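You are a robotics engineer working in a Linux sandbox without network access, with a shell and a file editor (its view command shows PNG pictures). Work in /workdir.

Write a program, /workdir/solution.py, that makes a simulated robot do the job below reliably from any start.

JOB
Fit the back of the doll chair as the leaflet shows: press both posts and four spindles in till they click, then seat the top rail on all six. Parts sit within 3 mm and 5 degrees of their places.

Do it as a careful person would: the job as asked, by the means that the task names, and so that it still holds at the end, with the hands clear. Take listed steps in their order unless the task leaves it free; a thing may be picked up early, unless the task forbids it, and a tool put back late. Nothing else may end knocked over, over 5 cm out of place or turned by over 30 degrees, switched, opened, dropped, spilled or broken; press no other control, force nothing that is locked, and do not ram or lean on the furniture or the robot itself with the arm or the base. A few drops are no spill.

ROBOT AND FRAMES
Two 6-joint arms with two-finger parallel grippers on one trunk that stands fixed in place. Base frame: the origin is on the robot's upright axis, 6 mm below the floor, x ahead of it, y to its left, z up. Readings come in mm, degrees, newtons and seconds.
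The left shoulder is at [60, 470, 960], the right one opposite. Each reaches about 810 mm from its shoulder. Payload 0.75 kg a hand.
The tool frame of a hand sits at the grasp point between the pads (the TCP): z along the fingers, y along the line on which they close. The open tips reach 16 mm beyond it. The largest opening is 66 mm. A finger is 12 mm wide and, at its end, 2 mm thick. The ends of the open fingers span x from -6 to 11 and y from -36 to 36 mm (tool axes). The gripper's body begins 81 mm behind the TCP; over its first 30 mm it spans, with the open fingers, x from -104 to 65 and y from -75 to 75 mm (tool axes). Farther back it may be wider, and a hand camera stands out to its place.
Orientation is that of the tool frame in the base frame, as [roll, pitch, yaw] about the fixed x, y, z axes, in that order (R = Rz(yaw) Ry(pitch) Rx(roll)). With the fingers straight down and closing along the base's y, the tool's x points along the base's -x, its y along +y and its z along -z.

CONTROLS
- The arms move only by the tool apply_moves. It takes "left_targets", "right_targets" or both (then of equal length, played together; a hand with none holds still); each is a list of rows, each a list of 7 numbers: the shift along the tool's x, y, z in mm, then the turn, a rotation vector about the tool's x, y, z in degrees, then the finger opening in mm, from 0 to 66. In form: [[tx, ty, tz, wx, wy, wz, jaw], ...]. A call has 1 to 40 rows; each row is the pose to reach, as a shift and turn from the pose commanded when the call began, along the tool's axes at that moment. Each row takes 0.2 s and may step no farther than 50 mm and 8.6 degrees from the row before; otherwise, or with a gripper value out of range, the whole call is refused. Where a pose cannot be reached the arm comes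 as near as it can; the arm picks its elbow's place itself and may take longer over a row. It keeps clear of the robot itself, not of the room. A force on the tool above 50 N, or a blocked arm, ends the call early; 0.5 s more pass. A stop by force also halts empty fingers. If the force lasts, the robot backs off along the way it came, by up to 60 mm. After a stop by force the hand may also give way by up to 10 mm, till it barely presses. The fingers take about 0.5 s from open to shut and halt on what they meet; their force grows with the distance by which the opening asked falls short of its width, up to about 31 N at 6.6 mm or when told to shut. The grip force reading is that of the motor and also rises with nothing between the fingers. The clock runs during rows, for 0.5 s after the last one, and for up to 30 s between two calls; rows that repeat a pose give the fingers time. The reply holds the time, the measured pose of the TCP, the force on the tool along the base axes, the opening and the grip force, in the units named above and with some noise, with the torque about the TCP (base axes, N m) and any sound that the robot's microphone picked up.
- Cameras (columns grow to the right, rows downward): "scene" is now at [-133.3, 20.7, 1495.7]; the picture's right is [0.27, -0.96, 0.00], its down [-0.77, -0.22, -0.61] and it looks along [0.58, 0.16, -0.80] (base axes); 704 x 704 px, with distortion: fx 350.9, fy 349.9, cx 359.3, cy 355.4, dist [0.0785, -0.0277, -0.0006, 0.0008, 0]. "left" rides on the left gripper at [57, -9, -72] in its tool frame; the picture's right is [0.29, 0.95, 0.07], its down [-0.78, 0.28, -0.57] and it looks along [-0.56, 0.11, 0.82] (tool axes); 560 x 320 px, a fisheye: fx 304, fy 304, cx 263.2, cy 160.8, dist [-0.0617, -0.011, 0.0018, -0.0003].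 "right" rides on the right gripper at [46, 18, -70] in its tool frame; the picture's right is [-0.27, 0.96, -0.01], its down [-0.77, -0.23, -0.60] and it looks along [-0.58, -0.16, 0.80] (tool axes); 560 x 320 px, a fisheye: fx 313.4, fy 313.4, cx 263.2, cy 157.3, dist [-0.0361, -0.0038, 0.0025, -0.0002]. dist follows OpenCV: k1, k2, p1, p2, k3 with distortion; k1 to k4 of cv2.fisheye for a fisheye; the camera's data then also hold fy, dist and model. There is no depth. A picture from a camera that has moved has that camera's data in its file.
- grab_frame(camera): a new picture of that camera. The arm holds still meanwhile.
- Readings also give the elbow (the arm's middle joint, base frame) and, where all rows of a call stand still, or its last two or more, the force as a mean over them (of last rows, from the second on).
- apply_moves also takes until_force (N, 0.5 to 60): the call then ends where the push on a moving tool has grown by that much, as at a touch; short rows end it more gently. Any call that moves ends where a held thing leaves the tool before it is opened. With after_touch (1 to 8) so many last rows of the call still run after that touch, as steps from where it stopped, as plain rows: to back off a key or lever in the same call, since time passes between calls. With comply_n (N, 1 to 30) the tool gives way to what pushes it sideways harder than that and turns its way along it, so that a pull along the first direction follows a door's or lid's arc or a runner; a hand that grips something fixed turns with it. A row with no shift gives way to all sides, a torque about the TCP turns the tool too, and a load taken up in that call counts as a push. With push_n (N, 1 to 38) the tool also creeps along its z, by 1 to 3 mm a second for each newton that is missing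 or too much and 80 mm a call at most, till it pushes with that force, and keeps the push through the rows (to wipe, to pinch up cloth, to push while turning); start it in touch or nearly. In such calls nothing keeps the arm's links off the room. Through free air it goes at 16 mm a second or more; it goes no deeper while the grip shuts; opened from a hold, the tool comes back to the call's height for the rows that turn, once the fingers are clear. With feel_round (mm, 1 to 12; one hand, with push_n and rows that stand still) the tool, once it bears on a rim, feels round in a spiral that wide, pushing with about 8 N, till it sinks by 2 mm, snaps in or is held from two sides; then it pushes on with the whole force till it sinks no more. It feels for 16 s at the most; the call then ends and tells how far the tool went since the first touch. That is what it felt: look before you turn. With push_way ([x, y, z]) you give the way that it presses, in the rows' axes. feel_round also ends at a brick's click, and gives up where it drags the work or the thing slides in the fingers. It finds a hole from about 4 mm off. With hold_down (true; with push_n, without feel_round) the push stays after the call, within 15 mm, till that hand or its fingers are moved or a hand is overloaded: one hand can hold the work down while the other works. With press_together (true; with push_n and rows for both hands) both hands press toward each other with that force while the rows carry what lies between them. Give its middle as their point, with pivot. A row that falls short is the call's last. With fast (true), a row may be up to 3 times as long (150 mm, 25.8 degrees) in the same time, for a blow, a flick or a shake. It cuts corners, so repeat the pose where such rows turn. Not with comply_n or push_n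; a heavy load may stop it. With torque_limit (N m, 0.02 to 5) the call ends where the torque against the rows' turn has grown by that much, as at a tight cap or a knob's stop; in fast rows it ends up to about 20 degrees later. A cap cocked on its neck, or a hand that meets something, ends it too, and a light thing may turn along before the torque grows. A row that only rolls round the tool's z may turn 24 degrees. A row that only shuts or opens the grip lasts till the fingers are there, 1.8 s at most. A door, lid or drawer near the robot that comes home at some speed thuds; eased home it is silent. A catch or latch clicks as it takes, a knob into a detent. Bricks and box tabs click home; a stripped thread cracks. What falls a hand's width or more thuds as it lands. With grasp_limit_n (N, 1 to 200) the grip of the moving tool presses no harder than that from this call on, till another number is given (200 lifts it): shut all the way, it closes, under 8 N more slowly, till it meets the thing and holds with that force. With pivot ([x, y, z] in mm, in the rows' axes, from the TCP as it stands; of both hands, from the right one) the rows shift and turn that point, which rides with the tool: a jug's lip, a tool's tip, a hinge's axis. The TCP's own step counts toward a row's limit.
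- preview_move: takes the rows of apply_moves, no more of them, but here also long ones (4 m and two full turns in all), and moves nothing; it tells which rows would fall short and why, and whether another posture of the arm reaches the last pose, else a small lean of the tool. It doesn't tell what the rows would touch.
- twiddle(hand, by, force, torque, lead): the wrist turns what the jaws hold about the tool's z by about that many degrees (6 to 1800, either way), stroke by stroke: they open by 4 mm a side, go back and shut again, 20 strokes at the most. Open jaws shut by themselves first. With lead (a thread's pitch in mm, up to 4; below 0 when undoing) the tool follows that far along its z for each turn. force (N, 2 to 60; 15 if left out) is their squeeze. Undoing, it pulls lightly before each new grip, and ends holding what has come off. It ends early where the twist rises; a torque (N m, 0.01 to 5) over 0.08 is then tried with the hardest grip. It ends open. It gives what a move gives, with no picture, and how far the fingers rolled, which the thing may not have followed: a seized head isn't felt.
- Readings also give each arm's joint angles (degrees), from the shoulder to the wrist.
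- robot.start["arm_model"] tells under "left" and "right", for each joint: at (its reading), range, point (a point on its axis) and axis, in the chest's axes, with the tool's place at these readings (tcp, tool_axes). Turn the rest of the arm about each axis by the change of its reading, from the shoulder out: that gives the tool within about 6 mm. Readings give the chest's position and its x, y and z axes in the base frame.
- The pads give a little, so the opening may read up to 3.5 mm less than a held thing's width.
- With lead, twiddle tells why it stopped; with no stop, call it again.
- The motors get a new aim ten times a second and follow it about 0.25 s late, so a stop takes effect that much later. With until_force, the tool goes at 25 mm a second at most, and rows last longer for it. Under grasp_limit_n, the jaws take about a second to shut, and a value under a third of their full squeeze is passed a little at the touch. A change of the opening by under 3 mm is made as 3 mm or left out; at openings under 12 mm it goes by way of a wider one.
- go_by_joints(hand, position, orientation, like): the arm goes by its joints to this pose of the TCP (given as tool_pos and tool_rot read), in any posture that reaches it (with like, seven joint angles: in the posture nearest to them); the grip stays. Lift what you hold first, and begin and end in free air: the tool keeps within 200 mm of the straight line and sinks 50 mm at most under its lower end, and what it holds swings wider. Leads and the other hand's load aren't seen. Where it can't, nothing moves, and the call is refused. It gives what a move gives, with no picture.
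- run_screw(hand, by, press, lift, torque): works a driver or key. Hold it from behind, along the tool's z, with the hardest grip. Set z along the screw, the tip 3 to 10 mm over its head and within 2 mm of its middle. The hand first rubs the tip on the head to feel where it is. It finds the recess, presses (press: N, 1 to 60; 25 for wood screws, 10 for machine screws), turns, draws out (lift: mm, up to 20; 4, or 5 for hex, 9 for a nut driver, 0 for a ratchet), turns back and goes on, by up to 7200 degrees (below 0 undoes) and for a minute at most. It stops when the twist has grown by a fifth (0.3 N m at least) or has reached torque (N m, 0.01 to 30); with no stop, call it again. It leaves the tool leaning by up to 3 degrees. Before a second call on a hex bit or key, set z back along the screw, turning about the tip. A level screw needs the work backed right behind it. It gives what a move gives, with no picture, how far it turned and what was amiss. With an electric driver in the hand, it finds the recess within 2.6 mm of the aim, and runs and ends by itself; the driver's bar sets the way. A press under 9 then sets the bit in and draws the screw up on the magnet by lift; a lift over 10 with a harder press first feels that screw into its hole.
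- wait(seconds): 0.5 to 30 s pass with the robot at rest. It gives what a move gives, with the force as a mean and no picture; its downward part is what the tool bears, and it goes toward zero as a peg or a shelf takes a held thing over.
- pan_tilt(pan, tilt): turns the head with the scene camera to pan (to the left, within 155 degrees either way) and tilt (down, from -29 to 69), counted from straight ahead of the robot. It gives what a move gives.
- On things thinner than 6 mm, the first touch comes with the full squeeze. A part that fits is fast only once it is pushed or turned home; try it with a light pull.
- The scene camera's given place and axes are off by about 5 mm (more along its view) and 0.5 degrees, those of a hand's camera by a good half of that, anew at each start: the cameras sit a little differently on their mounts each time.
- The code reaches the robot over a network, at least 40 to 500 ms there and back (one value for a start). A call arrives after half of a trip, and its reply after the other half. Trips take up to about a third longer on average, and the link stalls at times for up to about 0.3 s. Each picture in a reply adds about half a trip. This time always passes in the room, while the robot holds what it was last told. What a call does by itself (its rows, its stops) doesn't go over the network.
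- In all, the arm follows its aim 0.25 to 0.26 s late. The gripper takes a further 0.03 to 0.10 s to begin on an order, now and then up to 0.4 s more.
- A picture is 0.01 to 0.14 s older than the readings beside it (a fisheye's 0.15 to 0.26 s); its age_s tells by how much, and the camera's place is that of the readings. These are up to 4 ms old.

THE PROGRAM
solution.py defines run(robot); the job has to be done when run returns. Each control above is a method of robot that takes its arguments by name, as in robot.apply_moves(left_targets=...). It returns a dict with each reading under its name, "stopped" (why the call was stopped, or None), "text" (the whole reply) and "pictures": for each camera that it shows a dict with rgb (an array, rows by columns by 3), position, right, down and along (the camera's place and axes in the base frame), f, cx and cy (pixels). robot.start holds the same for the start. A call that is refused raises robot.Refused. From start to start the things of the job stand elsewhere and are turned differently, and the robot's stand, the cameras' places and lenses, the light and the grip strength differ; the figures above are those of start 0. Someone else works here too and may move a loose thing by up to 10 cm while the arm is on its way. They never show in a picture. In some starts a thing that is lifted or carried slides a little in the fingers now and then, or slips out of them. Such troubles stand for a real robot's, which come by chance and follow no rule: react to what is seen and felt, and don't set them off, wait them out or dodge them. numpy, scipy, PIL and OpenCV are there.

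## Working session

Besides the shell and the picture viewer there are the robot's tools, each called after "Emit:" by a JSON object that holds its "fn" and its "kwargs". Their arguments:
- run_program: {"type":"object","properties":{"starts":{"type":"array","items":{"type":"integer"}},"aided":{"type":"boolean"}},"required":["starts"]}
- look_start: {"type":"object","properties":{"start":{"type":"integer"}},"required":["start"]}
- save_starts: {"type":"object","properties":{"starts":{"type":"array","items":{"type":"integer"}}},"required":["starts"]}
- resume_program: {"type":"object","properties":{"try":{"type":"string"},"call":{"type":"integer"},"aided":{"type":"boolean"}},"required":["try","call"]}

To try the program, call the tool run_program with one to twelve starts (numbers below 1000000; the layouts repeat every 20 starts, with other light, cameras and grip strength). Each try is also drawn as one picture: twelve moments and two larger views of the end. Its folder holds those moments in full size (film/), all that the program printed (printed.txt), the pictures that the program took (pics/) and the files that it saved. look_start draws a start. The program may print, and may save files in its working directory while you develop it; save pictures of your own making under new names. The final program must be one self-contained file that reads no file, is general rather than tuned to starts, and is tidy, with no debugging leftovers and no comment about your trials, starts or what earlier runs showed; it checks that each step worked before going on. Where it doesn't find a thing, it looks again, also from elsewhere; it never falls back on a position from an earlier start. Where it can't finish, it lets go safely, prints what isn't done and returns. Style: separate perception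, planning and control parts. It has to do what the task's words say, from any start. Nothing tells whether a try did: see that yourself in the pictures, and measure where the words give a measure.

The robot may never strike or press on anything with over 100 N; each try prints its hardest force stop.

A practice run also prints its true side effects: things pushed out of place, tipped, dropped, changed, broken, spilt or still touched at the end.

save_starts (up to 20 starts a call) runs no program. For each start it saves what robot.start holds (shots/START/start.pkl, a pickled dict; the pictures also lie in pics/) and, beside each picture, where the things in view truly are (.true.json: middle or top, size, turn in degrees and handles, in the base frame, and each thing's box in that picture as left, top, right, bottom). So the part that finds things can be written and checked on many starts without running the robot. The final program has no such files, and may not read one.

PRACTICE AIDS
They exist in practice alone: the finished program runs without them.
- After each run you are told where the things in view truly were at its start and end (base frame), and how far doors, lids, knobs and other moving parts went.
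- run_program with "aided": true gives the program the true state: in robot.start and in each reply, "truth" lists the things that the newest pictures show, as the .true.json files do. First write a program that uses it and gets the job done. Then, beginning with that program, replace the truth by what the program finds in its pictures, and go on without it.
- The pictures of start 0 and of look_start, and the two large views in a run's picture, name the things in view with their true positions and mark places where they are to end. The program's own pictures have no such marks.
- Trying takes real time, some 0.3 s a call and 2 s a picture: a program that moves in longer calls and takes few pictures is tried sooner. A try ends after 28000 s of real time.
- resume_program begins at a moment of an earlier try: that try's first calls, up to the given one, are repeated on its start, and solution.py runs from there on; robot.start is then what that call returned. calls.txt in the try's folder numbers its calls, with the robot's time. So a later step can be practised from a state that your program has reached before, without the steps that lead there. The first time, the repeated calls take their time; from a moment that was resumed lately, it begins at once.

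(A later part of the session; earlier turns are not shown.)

View /workdir/v/a.png

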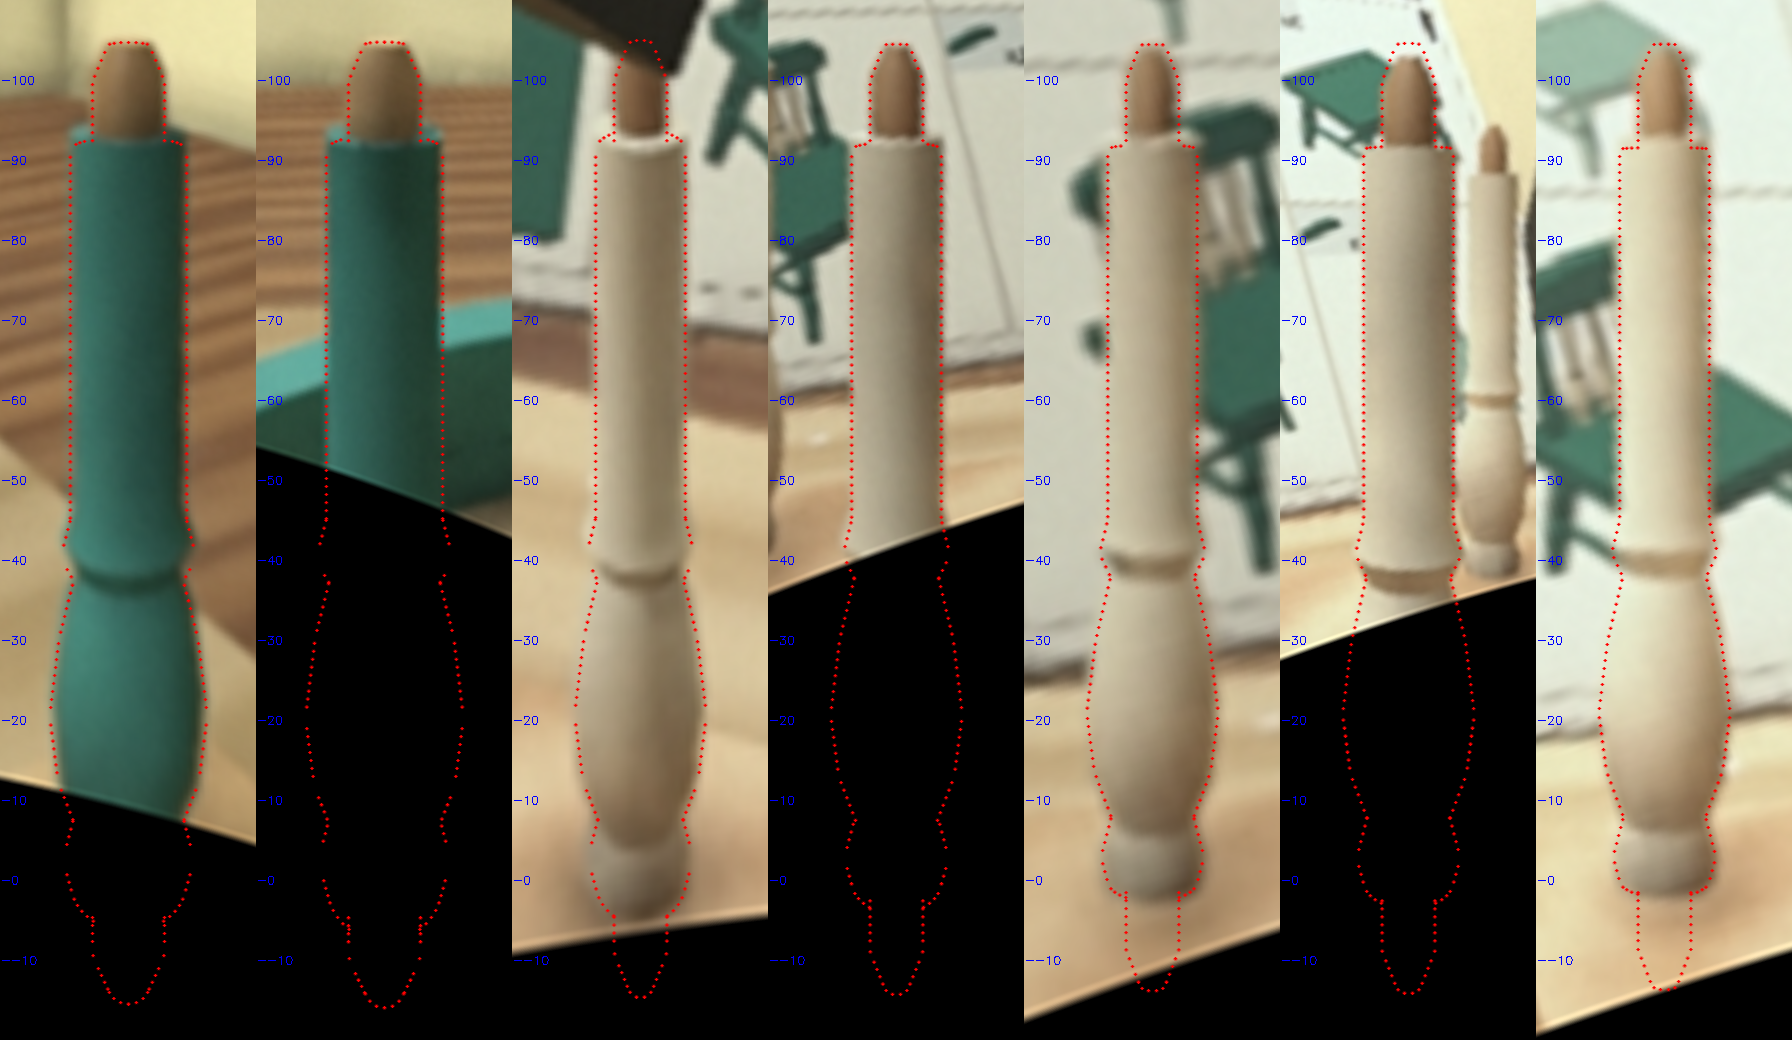

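View /workdir/v/b.png

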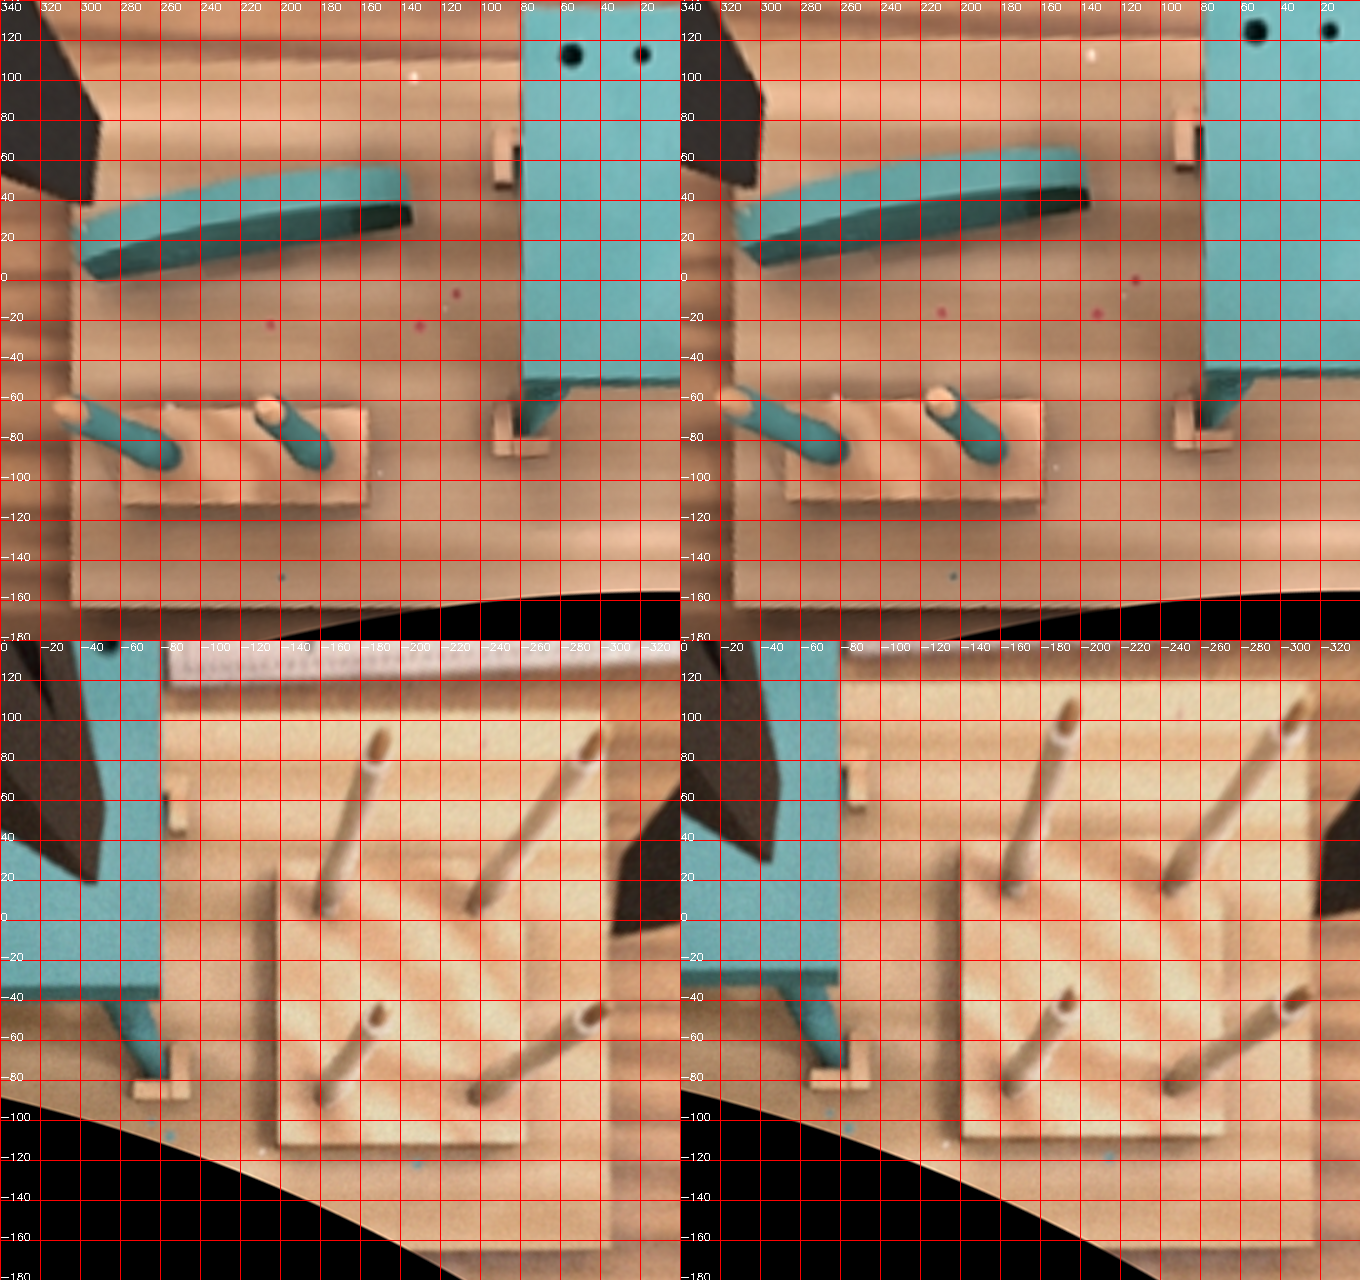

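```bash
cd /workdir; ls; ls src dev; cat src/10_geometry.py src/20_shapes.py
```

```text
dev
pics
runs
shots
solution.py
src
start0
v
dev:
a1.py
a2.py
a3.py
a4.py
a5.py
a6.py
ba.pkl
ba.py
base0.py
base1.py
cam.py
e1.py
e2.py
fing.py
kin.py
lib.py
reach.py
tile.py

src:
10_geometry.py
20_shapes.py
30_picture.py
40_fit.py
import itertools
from collections import namedtuple

import cv2
import numpy as np
from scipy import ndimage
from scipy.spatial import ConvexHull
from scipy.spatial.transform import Rotation

# ======================================================================================
# Geometry: poses are 4 x 4 matrices, lengths are in mm, angles in degrees
# ======================================================================================

UP = np.array([0.0, 0.0, 1.0])


def unit(v):
    return v / (np.linalg.norm(v, axis=-1, keepdims=True) + 1e-12)


def shift(x=0.0, y=0.0, z=0.0):
    return np.array([[1, 0, 0, x], [0, 1, 0, y], [0, 0, 1, z], [0, 0, 0, 1.0]])


def cos_sin(angle):
    return np.cos(np.radians(angle)), np.sin(np.radians(angle))


def turn_x(angle):
    c, s = cos_sin(angle)
    return np.array([[1, 0, 0, 0], [0, c, -s, 0], [0, s, c, 0], [0, 0, 0, 1.0]])


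def turn_y(angle):
    c, s = cos_sin(angle)
    return np.array([[c, 0, s, 0], [0, 1, 0, 0], [-s, 0, c, 0], [0, 0, 0, 1.0]])


def turn_z(angle):
    c, s = cos_sin(angle)
    return np.array([[c, -s, 0, 0], [s, c, 0, 0], [0, 0, 1, 0], [0, 0, 0, 1.0]])


def sized(scale):
    return np.diag([scale, scale, scale, 1.0])


def from_twist(twist):
    """The pose of a shift (first three numbers) and a rotation vector (last three)."""
    pose = shift(*twist[:3])
    pose[:3, :3] = cv2.Rodrigues(np.radians(np.asarray(twist[3:], float)))[0]
    return pose


def to_twist(pose):
    return np.r_[pose[:3, 3], Rotation.from_matrix(pose[:3, :3]).as_rotvec(degrees=True)]


def inverse(pose):
    return np.linalg.inv(pose)


def carry(pose, points):
    return np.asarray(points, float) @ pose[:3, :3].T + pose[:3, 3]


def angle_between(a, b):
    return np.degrees(np.arccos(np.clip(unit(a) @ unit(b), -1, 1)))


def wrapped(angle, period=360.0):
    return (angle + period / 2) % period - period / 2


# What a picture shows just inside an edge.
PAINT, FOLD, CREAM, WOOD, BLACK = range(5)

Edges = namedtuple("Edges", "points along outward kind")


class Block:
    """A convex solid, given by its corners."""

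    def __init__(self, corners, kind):
        self.corners = np.array(corners, float)
        self.kind = kind
        hull = ConvexHull(self.corners)
        self.planes = np.unique(hull.equations.round(6), axis=0)
        self.ridges = []
        for face, neighbours in enumerate(hull.neighbors):
            for k, other in enumerate(neighbours):
                first, second = hull.equations[face, :3], hull.equations[other, :3]
                if other > face and first @ second < 0.99999:
                    a, b = self.corners[np.delete(hull.simplices[face], k)]
                    upper, lower = (first, second) if first[2] >= second[2] else (second, first)
                    self.ridges.append((a, b, upper, lower))

    @classmethod
    def box(cls, xs, ys, zs, kind):
        return cls(list(itertools.product(xs, ys, zs)), kind)

    def wire(self, spacing):
        """Points along all ridges."""
        return np.vstack([np.linspace(a, b, int(np.linalg.norm(b - a) / spacing) + 2)
                          for a, b, _, _ in self.ridges])

    def edges(self, eye):
        """The outline, and the folds between a painted top and its sides, as seen from eye."""
        rows = []
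        for a, b, upper, lower in self.ridges:
            sees_upper, sees_lower = (eye - a) @ upper > 0, (eye - a) @ lower > 0
            if sees_upper != sees_lower:
                outward, kind = upper + lower, self.kind
            elif sees_upper and self.kind == PAINT and upper[2] - lower[2] > 0.6:
                outward, kind = lower - upper, FOLD
            else:
                continue
            count = int(np.linalg.norm(b - a)) + 1
            points = a + np.outer((np.arange(count) + 0.5) / count, b - a)
            rows.append(np.c_[points, np.tile([*unit(b - a), *outward, kind], (count, 1))])
        rows = np.vstack(rows) if rows else np.zeros((0, 10))
        return Edges(rows[:, :3], rows[:, 3:6], rows[:, 6:9], rows[:, 9].astype(int))

    def hides(self, eye, points, margin):
        """Which of the points lie behind this solid, grown by margin."""
        at_eye = self.planes[:, :3] @ eye + self.planes[:, 3] - margin
        rate = (points - eye) @ self.planes[:, :3].T
        crossing = -at_eye / np.where(np.abs(rate) < 1e-9, 1e-9, rate)
        enters = np.where(rate < -1e-9, crossing, 0).max(axis=1)
        leaves = np.where(rate >= -1e-9, crossing, 1).min(axis=1)
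        return np.maximum(enters, 0) < np.minimum(leaves, 1)

    def distance(self, points):
        return (points @ self.planes[:, :3].T + self.planes[:, 3]).max(axis=1)


class Turned:
    """A turned stick along z, with its lower shoulder at z = 0 and a bare tenon at each end."""

    def __init__(self, body, tenon_radius, tip_radius, kind):
        self.kind = kind
        self.tenon_radius, self.shaft_radius = tenon_radius, body[-1][1]
        tenon = [(0.0, tenon_radius), (TENON - TAPER, tenon_radius), (TENON, tip_radius)]
        self.profile = np.array([(-z, r) for z, r in tenon[::-1]] + body
                                + [(STICK + z, r) for z, r in tenon])
        self.heights = np.arange(-TENON + 0.5, STICK + TENON, 1.0)

    def radius(self, z):
        return np.interp(z, *self.profile.T)

    def wire(self, spacing):
        z = np.linspace(-TENON, STICK + TENON, int(STICK / spacing) + 3)
        return np.vstack([np.c_[self.radius(z) * c, self.radius(z) * s, z]
                          for c, s in map(cos_sin, range(0, 360, 60))])

    def edges(self, eye):
        """Both flanks and the rims of the tips and shoulders, as seen from eye."""
        far, bearing = np.hypot(eye[0], eye[1]) + 1e-6, np.arctan2(eye[1], eye[0])
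        z = self.heights
        r = self.radius(z)
        slope = (self.radius(z + 0.2) - self.radius(z - 0.2)) / 0.4
        cosine = (r - slope * (z - eye[2])) / far
        kind = np.where((z > 0) & (z < STICK), self.kind, WOOD)
        rows = []
        for side in (1, -1):
            angle = bearing + side * np.arccos(np.clip(cosine, -1, 1))
            c, s = np.cos(angle), np.sin(angle)
            flank = np.c_[r * c, r * s, z, slope * c, slope * s, np.ones_like(z), c, s, -slope, kind]
            rows.append(flank[np.abs(cosine) < 0.9])
        for index, facing, kind in ((0, -1, WOOD), (3, -1, self.kind), (-4, 1, self.kind), (-1, 1, WOOD)):
            height, rim = self.profile[index]
            turn = np.arange(-1.2, 1.21, 1 / rim)
            turn -= turn.mean()
            face_seen = (eye[2] - height) * facing > 0
            if face_seen and kind != WOOD:
                turn = turn[np.abs(np.sin(turn)) * rim > self.tenon_radius + 0.7]
            angle = bearing + turn + np.pi * face_seen
            c, s, one = np.cos(angle), np.sin(angle), np.ones_like(angle)
            rows.append(np.c_[rim * c, rim * s, height * one, -s, c, 0 * one,
                              0 * one, 0 * one, facing * one, kind * one])
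        rows = np.vstack(rows)
        sight = unit(eye - rows[:, :3])
        probes = rows[:, None, :3] + sight[:, None] * np.array([-12, -6, 3, 6, 12, 20])[:, None]
        rows = rows[self.distance(probes).min(axis=1) > -0.05]
        return Edges(rows[:, :3], unit(rows[:, 3:6]), rows[:, 6:9], rows[:, 9].astype(int))

    def hides(self, eye, points, margin):
        way = points - eye
        share = np.clip(-(way[:, :2] @ eye[:2]) / ((way[:, :2] ** 2).sum(axis=1) + 1e-9), 0, 1)
        return self.distance(eye + way * share[:, None]) < margin

    def distance(self, points):
        z = points[..., 2]
        return np.maximum(np.hypot(points[..., 0], points[..., 1]) - self.radius(z),
                          np.maximum(-TENON - z, z - STICK - TENON))


class Kinematics:
    """An arm's six joints: waist, shoulder, elbow, forearm roll, wrist bend, wrist roll."""

    LOW = np.array([-172.0, -100.0, 17.0, -170.0, -100.0, -170.0])
    HIGH = np.array([172.0, 69.5, 170.0, 170.0, 122.0, 170.0])
    UPPER_ARM = np.array([59.55, 0.0, 300.0])
    FOREARM, HAND = 300.0, 199.75

    def __init__(self, side):
        self.mirror = -1 if side == "left" else 1
        self.shoulder = np.array([60.0, -470.0 * self.mirror, 960.0])

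    def frames(self, q):
        """The frames behind the shoulder, the elbow and the wrist's bend, and the tool's."""
        shoulder = shift(*self.shoulder) @ turn_z(self.mirror * q[0]) @ turn_y(q[1])
        elbow = shoulder @ shift(*self.UPPER_ARM) @ turn_y(q[2])
        wrist = elbow @ shift(z=self.FOREARM) @ turn_z(self.mirror * q[3]) @ turn_y(q[4])
        return shoulder, elbow, wrist, wrist @ shift(z=self.HAND) @ turn_z(self.mirror * q[5])

    def tool(self, q):
        return self.frames(q)[3]

    def jacobian(self, q, point):
        """The shift of a point that rides with the tool, and the tool's turn, per degree of each joint."""
        shoulder, elbow, wrist, _ = self.frames(q)
        axes = np.array([self.mirror * UP, shoulder[:3, 1], elbow[:3, 1],
                         self.mirror * elbow[:3, 2], wrist[:3, 1], self.mirror * wrist[:3, 2]])
        origins = np.array([frame[:3, 3] for frame in (shoulder, shoulder, elbow, wrist, wrist, wrist)])
        return np.vstack([np.radians(np.cross(axes, point - origins)).T, axes.T])

    def to_wrist(self, tool):
        return tool[:3, 3] - self.HAND * tool[:3, 2] - self.shoulder

    def joints(self, tool, near):
        """The joint angles for a tool pose that lie nearest to near, or None if it is out of reach."""
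        wrist = self.to_wrist(tool)
        upper, fore = np.linalg.norm(self.UPPER_ARM), self.FOREARM
        cosine = (wrist @ wrist - upper ** 2 - fore ** 2) / (2 * upper * fore)
        if abs(cosine) > 1:
            return None
        bend, crank = np.arccos(cosine), np.arctan2(self.UPPER_ARM[0], self.UPPER_ARM[2])
        lean = (np.arctan2(np.hypot(*wrist[:2]), wrist[2])
                - np.arctan2(fore * np.sin(bend), upper + fore * cosine))
        waist, shoulder, elbow = np.degrees([np.arctan2(wrist[1], wrist[0]), lean - crank, bend + crank])
        m = (turn_z(waist) @ turn_y(shoulder + elbow))[:3, :3].T @ tool[:3, :3]
        options = []
        for s in (1, -1):
            roll, flex, spin = np.degrees([np.arctan2(s * m[1, 2], s * m[0, 2]),
                                           np.arctan2(s * np.hypot(m[0, 2], m[1, 2]), m[2, 2]),
                                           np.arctan2(s * m[2, 1], -s * m[2, 0])])
            q = np.array([self.mirror * waist, shoulder, elbow, self.mirror * roll, flex, self.mirror * spin])
            if np.all(q >= self.LOW) and np.all(q <= self.HIGH):
                options.append(q)
        return min(options, key=lambda q: np.abs(q - near).sum(), default=None)


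def attitude(heading, dip):
    """The tool's turn with its fingers along heading, dipped below the level, the camera underneath."""
    return turn_z(heading) @ turn_y(90 + dip)


# ======================================================================================
# The shapes of the kit (at a nominal size; its true size is measured) and of the hands.
# The chair's frame: origin in the middle of the seat's top, x toward the back, z up.
# ======================================================================================

STICK, TENON, TAPER = 91.4, 13.0, 4.5
POST = Turned([(0.0, 7.2), (3.0, 8.0), (8.0, 6.7), (14.0, 8.9), (21.0, 9.8), (30.0, 8.7), (38.0, 6.7),
               (41.0, 8.3), (45.0, 7.25), (STICK, 7.25)], 4.5, 2.6, PAINT)
SPINDLE = Turned([(0.0, 5.6), (3.0, 6.4), (8.0, 5.1), (14.0, 7.3), (21.0, 8.2), (30.0, 7.1), (38.0, 5.2),
                  (41.0, 6.6), (45.0, 5.6), (STICK, 5.6)], 3.3, 1.6, CREAM)
SEAT = Block.box((-72.7, 72.7), (-83.85, 83.85), (-15.6, 0), PAINT)
BACK_X = 53.7
HOLES = np.array([(BACK_X, y, 0.0) for y in (64.85, 37.2, 12.4, -12.4, -37.2, -64.85)])
HOLE_RADII = np.array([4.8, 3.5, 3.5, 3.5, 3.5, 4.8])
BOARD_Z, STAND_Z = -107.3, -89.4
STANDS = np.array([(x, y, STAND_Z) for x, y in ((-87.3, 257.5), (-87.3, 181.4), (-87.3, -161.8),
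                                               (-87.3, -237.8), (7.7, -161.8), (7.7, -237.8))])


class Finger(Block):
    """A finger in the tool's frame with the jaws shut; side is the sign of its y."""

    def __init__(self, side):
        self.flip = np.array([1, side, 1])
        sections = ((17, 7.6, -2.4, 0.2, 1.9), (-26, 16.2, -17.8, 4.4, 20.4), (-52, 23.0, -28.0, 7.0, 26.0),
                    (-81, 24.0, -28.0, 0.0, 26.0))
        super().__init__(self.flip * [(x, y, z) for z, *spans in sections for x in spans[:2] for y in spans[2:]],
                         BLACK)

    def edges(self, eye):
        """The three ridges that the hand's own camera sees as the finger's outline."""
        ridges = (((8.19, 3.16, 14.0), (14.23, 16.06, -16.0), (1, 1, 0), 30),
                  ((-3.36, 0.47, 14.0), (-15.62, 3.84, -20.0), (-1, -1, 0), 30),
                  ((-1.5, 0.24, 16.88), (6.0, 0.24, 17.1), (0, -1, 1), 8))
        rows = np.vstack([np.c_[np.linspace(a, b, count), np.tile([*unit(np.subtract(b, a)), *outward], (count, 1))]
                          for a, b, outward, count in ridges]) * np.tile(self.flip, 3)
        return Edges(rows[:, :3], rows[:, 3:6], rows[:, 6:], np.full(len(rows), BLACK))


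FINGERS = {1: Finger(1), -1: Finger(-1)}
```

```bash
cd /workdir; cat src/30_picture.py src/40_fit.py
```

```text
# ======================================================================================
# Perception, part 1: what a single picture shows
# ======================================================================================


def ramp(value, low, high):
    return np.clip((value - low) / (high - low), 0, 1)


def paintness(rgb):
    """Above zero for the kit's blue-green paint, below zero for wood."""
    red, green, blue = rgb[..., 0], rgb[..., 1], rgb[..., 2]
    return (0.65 * green + 0.35 * blue - red) / (0.65 * green + 0.35 * blue + red + 20)


class Picture:
    """A picture with its lens. Points are given in the camera's frame."""

    def __init__(self, data):
        self.rgb = np.asarray(data["rgb"], np.float32)
        self.size = np.array(self.rgb.shape[1::-1])
        self.focal = np.array([data["f"], data.get("fy", data["f"])])
        self.centre = np.array([data["cx"], data["cy"]])
        self.dist = np.array(data.get("dist", np.zeros(5)), float)
        self.fisheye = data.get("model") == "fisheye"
        self.told_pose = shift(*data["position"])
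        axes = np.array([data["right"], data["down"], data["along"]]).T
        self.told_pose[:3, :3] = Rotation.from_matrix(axes).as_matrix()

    def project(self, points):
        k = self.dist
        if self.fisheye:
            off = np.hypot(points[..., 0], points[..., 1]) + 1e-9
            angle = np.arctan2(off, points[..., 2])
            a2 = np.minimum(angle, 1.4) ** 2
            bent = angle * (1 + a2 * (k[0] + a2 * (k[1] + a2 * (k[2] + a2 * k[3]))))
            return points[..., :2] * (bent / off)[..., None] * self.focal + self.centre
        depth = np.maximum(points[..., 2], 1.0)
        x, y = points[..., 0] / depth, points[..., 1] / depth
        r2 = np.minimum(x * x + y * y, 3.0)
        grow = 1 + r2 * (k[0] + r2 * (k[1] + r2 * k[4]))
        return np.stack([x * grow + 2 * k[2] * x * y + k[3] * (r2 + 2 * x * x),
                         y * grow + 2 * k[3] * x * y + k[2] * (r2 + 2 * y * y)], -1) * self.focal + self.centre

    def rays(self, pixels):
        matrix = np.array([[self.focal[0], 0, self.centre[0]], [0, self.focal[1], self.centre[1]], [0, 0, 1]])
        undistort = cv2.fisheye.undistortPoints if self.fisheye else cv2.undistortPoints
        flat = undistort(np.array(pixels, float).reshape(-1, 1, 2), matrix, self.dist)[:, 0]
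        return unit(np.c_[flat, np.ones(len(flat))])

    def covers(self, points, border=3):
        pixels = self.project(points)
        inside = np.all((pixels >= border) & (pixels <= self.size - 1 - border), axis=-1)
        return inside & (unit(points)[..., 2] > 0.57)

    def colours(self, pixels):
        """The colours at a two-dimensional array of pixel places."""
        pixels = pixels.astype(np.float32)
        return cv2.remap(self.rgb, pixels[..., 0], pixels[..., 1], cv2.INTER_LINEAR,
                         borderMode=cv2.BORDER_REPLICATE)

    def edge_candidates(self, pixels, normals, kind, reach):
        """Searches along each normal for edges that suit the kind.

        Gives two tables with a column for each whole step from -reach to reach: how well an edge
        there suits (0 where there is none), and its exact offset.
        """
        steps = np.arange(-reach - 3, reach + 4)
        line = pixels[:, None] + normals[:, None] * steps[:, None]
        across = (normals[:, ::-1] * [1, -1])[:, None]
        colour = sum(self.colours(line + k * across) for k in (-1.2, 0, 1.2)) / 3
        light, paint = colour.mean(axis=2), paintness(colour)
        change = np.gradient(colour, axis=1)
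        grey = change.mean(axis=2)
        strength = np.sqrt(grey ** 2 + 2.0 * ((change - grey[..., None]) ** 2).sum(axis=2))
        before, here, after = strength[:, 2:-4], strength[:, 3:-3], strength[:, 4:-2]
        light_in, light_out, paint_in, paint_out = light[:, 1:-5], light[:, 5:-1], paint[:, 1:-5], paint[:, 5:-1]
        painted = ramp(paint_in, 0.04, 0.10)
        bare = (1 - ramp(paint_in, 0.08, 0.16)) * ramp(light_in, 25, 45)
        darker_out = ramp((light_in - light_out) / (light_in + 10), 0.03, 0.2)
        suits = np.choose(kind[:, None], [
            painted * (0.4 + 0.6 * ramp(paint_in - paint_out, 0.02, 0.10)),
            painted * ramp(paint_out, 0.02, 0.08) * darker_out,
            bare,
            bare * (0.4 + 0.6 * ramp(paint_out - paint_in, 0.0, 0.05)),
            (1 - ramp(light_in, 90, 140)) * ramp(light_out - light_in, 5, 25)])
        peak = (here >= before) & (here > after)
        inside = np.all((line[:, 3:-3] >= 2) & (line[:, 3:-3] <= self.size - 3), axis=-1)
        score = peak * inside * suits * here ** 2 / (here ** 2 + 5.0 ** 2)
        exact = steps[3:-3] + np.clip(0.5 * (after - before) / (2 * here - before - after + 1e-6), -0.5, 0.5)
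        return score, exact

    def dark_spots(self):
        """The middles and areas of small dark spots with paint all round: empty holes in the seat."""
        light = cv2.GaussianBlur(self.rgb[..., 1], (0, 0), 0.6)
        width = 55 if self.fisheye else 9
        ground = cv2.morphologyEx(light, cv2.MORPH_CLOSE, np.ones((width // 2 | 1, width), np.uint8))
        depth = 1 - light / (ground + 1)
        paint = paintness(self.rgb)
        labels, _ = ndimage.label(depth > 0.36)
        spots = []
        for number, box in enumerate(ndimage.find_objects(labels), 1):
            rows, columns = (slice(part.start - 4, part.stop + 4) for part in box)
            if (min(rows.start, columns.start) < 0 or rows.stop > self.size[1] or columns.stop > self.size[0]
                    or max(rows.stop - rows.start, columns.stop - columns.start) > width + 12):
                continue
            away = ndimage.distance_transform_edt(labels[rows, columns] != number)
            ring = (away > 1.5) & (away < 3.1)
            if np.mean(paint[rows, columns][ring] > 0.07) < 0.9:
                continue
            local = 1 - light[rows, columns] / np.median(light[rows, columns][ring])
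            deepest = local[away == 0].max()
            if deepest < 0.3 or local[ring].max() > 0.6 * deepest:
                continue
            weight = ramp(local, 0.25 * deepest, 0.6 * deepest) * (away < 2.1)
            row, column = ndimage.center_of_mass(weight)
            spots.append((columns.start + column, rows.start + row, weight.sum()))
        return np.array(spots).reshape(-1, 3)


# ======================================================================================
# Perception, part 2: fitting known shapes to a picture
# ======================================================================================

# margin: how far round a body nothing else is trusted to be in view; holes: (middle, radius) of empty ones.
Body = namedtuple("Body", "name shape margin holes", defaults=(1.5, ()))
Fit = namedtuple("Fit", "state covariance found expected surprise merit")


class Marks:
    """The edge points and holes of the sought bodies that a picture should show at one state.

    Each mark is one row: a pixel, the direction in which it is measured, and how far it moves
    that way for each variable of the state. A hole makes two rows.
    """

    SPACING = 4

    def __init__(self, picture, bodies, sought, poses, slopes):
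        self.picture, self.bodies, self.poses = picture, bodies, poses
        self.backs = inverse(poses)
        edges, holes = [np.zeros((0, 10))], [np.zeros((0, 10))]
        for index, body in enumerate(bodies):
            if body.name in sought:
                edges.append(self.edge_rows(index))
                holes += [self.hole_rows(index, *hole) for hole in body.holes]
        self.edge_count = sum(map(len, edges))
        rows = np.vstack(edges + holes)
        points, self.pixels, self.normals = rows[:, :3], rows[:, 3:5], rows[:, 5:7]
        self.kind, self.owner, self.area = rows[:, 7].astype(int), rows[:, 8].astype(int), rows[:, 9]
        points = np.c_[points, np.ones(len(points))]
        seen = np.einsum("nij,nj->ni", poses[self.owner, :3], points)
        gradient = np.stack([((picture.project(seen + 0.01 * axis) - picture.project(seen)) * self.normals)
                             .sum(axis=1) / 0.01 for axis in np.eye(3)], axis=1)
        self.slopes = np.einsum("ni,knij,nj->nk", gradient, slopes[:, self.owner, :3], points, optimize=True)
        self.noise = np.hypot(1.0, 0.5 * picture.focal[0] / np.linalg.norm(seen, axis=1))
        self.noise[self.edge_count:] /= 5
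        self.worth = np.where(np.arange(len(rows)) < self.edge_count, 1.0, 5.0)

    def in_view(self, index, points):
        seen = carry(self.poses[index], points)
        free = self.picture.covers(seen)
        for other, (body, back) in enumerate(zip(self.bodies, self.backs)):
            if other != index and free.any():
                free[free] = ~body.shape.hides(back[:3, 3], carry(back, seen[free]), body.margin)
        return free

    def edge_rows(self, index):
        edges = self.bodies[index].shape.edges(self.backs[index][:3, 3])
        free = self.in_view(index, edges.points)
        points, along, outward, kind = (part[free] for part in edges)
        pixels, ahead, outside = (self.picture.project(carry(self.poses[index], points + 0.1 * step))
                                  for step in (0, along, outward))
        normals = unit((ahead - pixels)[:, ::-1] * [1, -1])
        normals *= np.sign((normals * (outside - pixels)).sum(axis=1, keepdims=True))
        spacing = self.SPACING if self.picture.fisheye else 2
        _, kept = np.unique(np.c_[pixels // spacing, normals.round()], axis=0, return_index=True)
        return np.c_[points, pixels, normals, kind, np.full(len(kind), index), np.zeros(len(kind))][kept]

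    def hole_rows(self, index, middle, radius):
        rim = middle + radius * np.array([(*cos_sin(angle), 0) for angle in range(0, 360, 20)])
        if unit(self.backs[index][:3, 3] - middle)[2] < 0.12 or not self.in_view(index, rim).all():
            return np.zeros((0, 10))
        m = cv2.moments(self.picture.project(carry(self.poses[index], rim)).astype(np.float32))
        return np.array([(*middle, m["m10"] / m["m00"], m["m01"] / m["m00"], *normal, 0, index, m["m00"])
                         for normal in np.eye(2)])

    def search(self, reach, spots):
        """Collects, for each mark, the best few places in the picture where it may truly be."""
        count = self.edge_count
        score, exact = self.picture.edge_candidates(self.pixels[:count], self.normals[:count],
                                                    self.kind[:count], reach)
        best = np.argsort(-score, axis=1)[:, :2 + reach // 8]
        self.scores = np.take_along_axis(score, best, 1).astype(np.float32)
        self.offsets = np.take_along_axis(exact, best, 1).astype(np.float32)
        spots = np.vstack([spots, (-1e3, -1e3, 1)])
        self.spot_offsets = spots[:, :2] - self.pixels[count:, None]
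        ratio = (spots[:, 2] + 12) / (self.area[count:, None] + 12)
        self.spot_scores = (ratio > 0.6) & (ratio < 2.0)

    def match(self, moved, blur):
        """For rows of supposed shifts of the marks: the matching offsets, and how good each match is."""
        count = self.edge_count
        fits = self.scores * np.exp(-0.5 * ((self.offsets - moved[:, :count, None].astype(np.float32)) / blur) ** 2)
        offsets = self.offsets[np.arange(count), fits.argmax(axis=2)]
        holes = np.repeat(moved[:, count:].reshape(len(moved), -1, 2), 2, axis=1)
        misses = np.linalg.norm(self.spot_offsets - holes[:, :, None], axis=3)
        spot_fits = self.spot_scores * np.exp(-0.5 * (misses / blur) ** 2)
        spots = self.spot_offsets[np.arange(holes.shape[1]), spot_fits.argmax(axis=2)]
        return (np.c_[offsets, (spots * self.normals[count:]).sum(axis=2)],
                np.c_[fits.max(axis=2), spot_fits.max(axis=2)])


class ShapeFitter:
    """Finds the state at which the sought bodies lie on their outlines in a picture.

    poses_at(state) gives each body's pose in the camera's frame. The state is searched in units of
    its own uncertainty, from many first guesses, and the best result is a Kalman update.
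    """

    def __init__(self, picture, bodies, poses_at):
        self.picture, self.bodies, self.poses_at = picture, bodies, poses_at
        self.spots = picture.dark_spots()

    def marks(self, deviation):
        return Marks(self.picture, self.bodies, self.sought,
                     self.poses_at(self.state + self.root @ deviation), self.slopes)

    def fit(self, sought, state, covariance):
        """The fit, or None if too little of the sought bodies is in view."""
        values, vectors = np.linalg.eigh(covariance)
        full_root = (vectors * np.sqrt(np.abs(values)))[:, values > 1e-12]
        self.sought, self.state, self.root = sought, state, full_root
        poses = self.poses_at(state)
        self.slopes = np.array([(self.poses_at(state + 1e-3 * column) - poses) / 1e-3 for column in full_root.T])
        marks = self.marks(np.zeros(full_root.shape[1]))
        if marks.edge_count < 12:
            return None
        chosen = [body.name in sought for body in self.bodies]
        basis, weights, _ = np.linalg.svd(self.slopes[:, chosen].reshape(len(self.slopes), -1), full_matrices=False)
        basis = basis[:, weights > 1e-5]
        self.root, self.slopes = full_root @ basis, np.tensordot(basis.T, self.slopes, 1)
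        marks.slopes = marks.slopes @ basis
        results = [self.refine(guess, covariance) for guess in self.first_guesses(marks)]
        return max(filter(None, results), key=lambda fit: fit.merit, default=None)

    def first_guesses(self, marks):
        spread = np.percentile(np.linalg.norm(marks.slopes, axis=1), 90)
        marks.search(int(np.clip(3 * spread + 4, 6, 70)), self.spots)
        size = marks.slopes.shape[1]
        guesses = np.random.default_rng(0).normal(size=(int(np.clip(25 * spread, 12, 300)), size)) * 1.2
        guesses[0] = 0
        for blur in np.geomspace(np.clip(0.7 * spread, 2.0, 12.0), 1.8, 7):
            offsets, fits = marks.match(guesses @ marks.slopes.T, blur)
            weighted = (fits * marks.worth / (2 * blur) ** 2)[:, None] * marks.slopes.T
            guesses = np.linalg.solve(weighted @ marks.slopes + np.eye(size), weighted @ offsets[..., None])[..., 0]
        moved = guesses @ marks.slopes.T
        merit = marks.match(moved, 1.8)[1] @ marks.worth - (guesses ** 2).sum(axis=1)
        chosen = []
        for k in np.argsort(-merit):
            if len(chosen) < 4 and all(np.abs(moved[k] - moved[other]).max() > 5 for other in chosen):
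                chosen.append(k)
        return guesses[chosen]

    def refine(self, deviation, covariance):
        identity = np.eye(len(deviation))
        for blurs in ((4.0, 3.0, 2.5), (2.5, 2.0, 1.5), (1.2, 1.0, 1.0)):
            marks = self.marks(deviation)
            if marks.edge_count < 12:
                return None
            marks.search(int(3 * blurs[0]), self.spots)
            step = np.zeros_like(deviation)
            for blur in blurs:
                (offsets,), (fits,) = marks.match((marks.slopes @ step)[None], blur)
                weighted = fits / marks.noise ** 2 * marks.slopes.T
                information = weighted @ marks.slopes + identity
                step = np.linalg.solve(information, weighted @ offsets - deviation)
            deviation = deviation + step
        surprise = deviation @ deviation
        names = [body.name for body in self.bodies]
        found, expected = (dict(zip(names, np.bincount(marks.owner, share * marks.worth, len(names))))
                           for share in (fits > 0.3, 1.0))
        return Fit(self.state + self.root @ deviation,
                   covariance - self.root @ (identity - inverse(information)) @ self.root.T,
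                   found, expected, surprise, (fits - 0.25) @ marks.worth - surprise)
```

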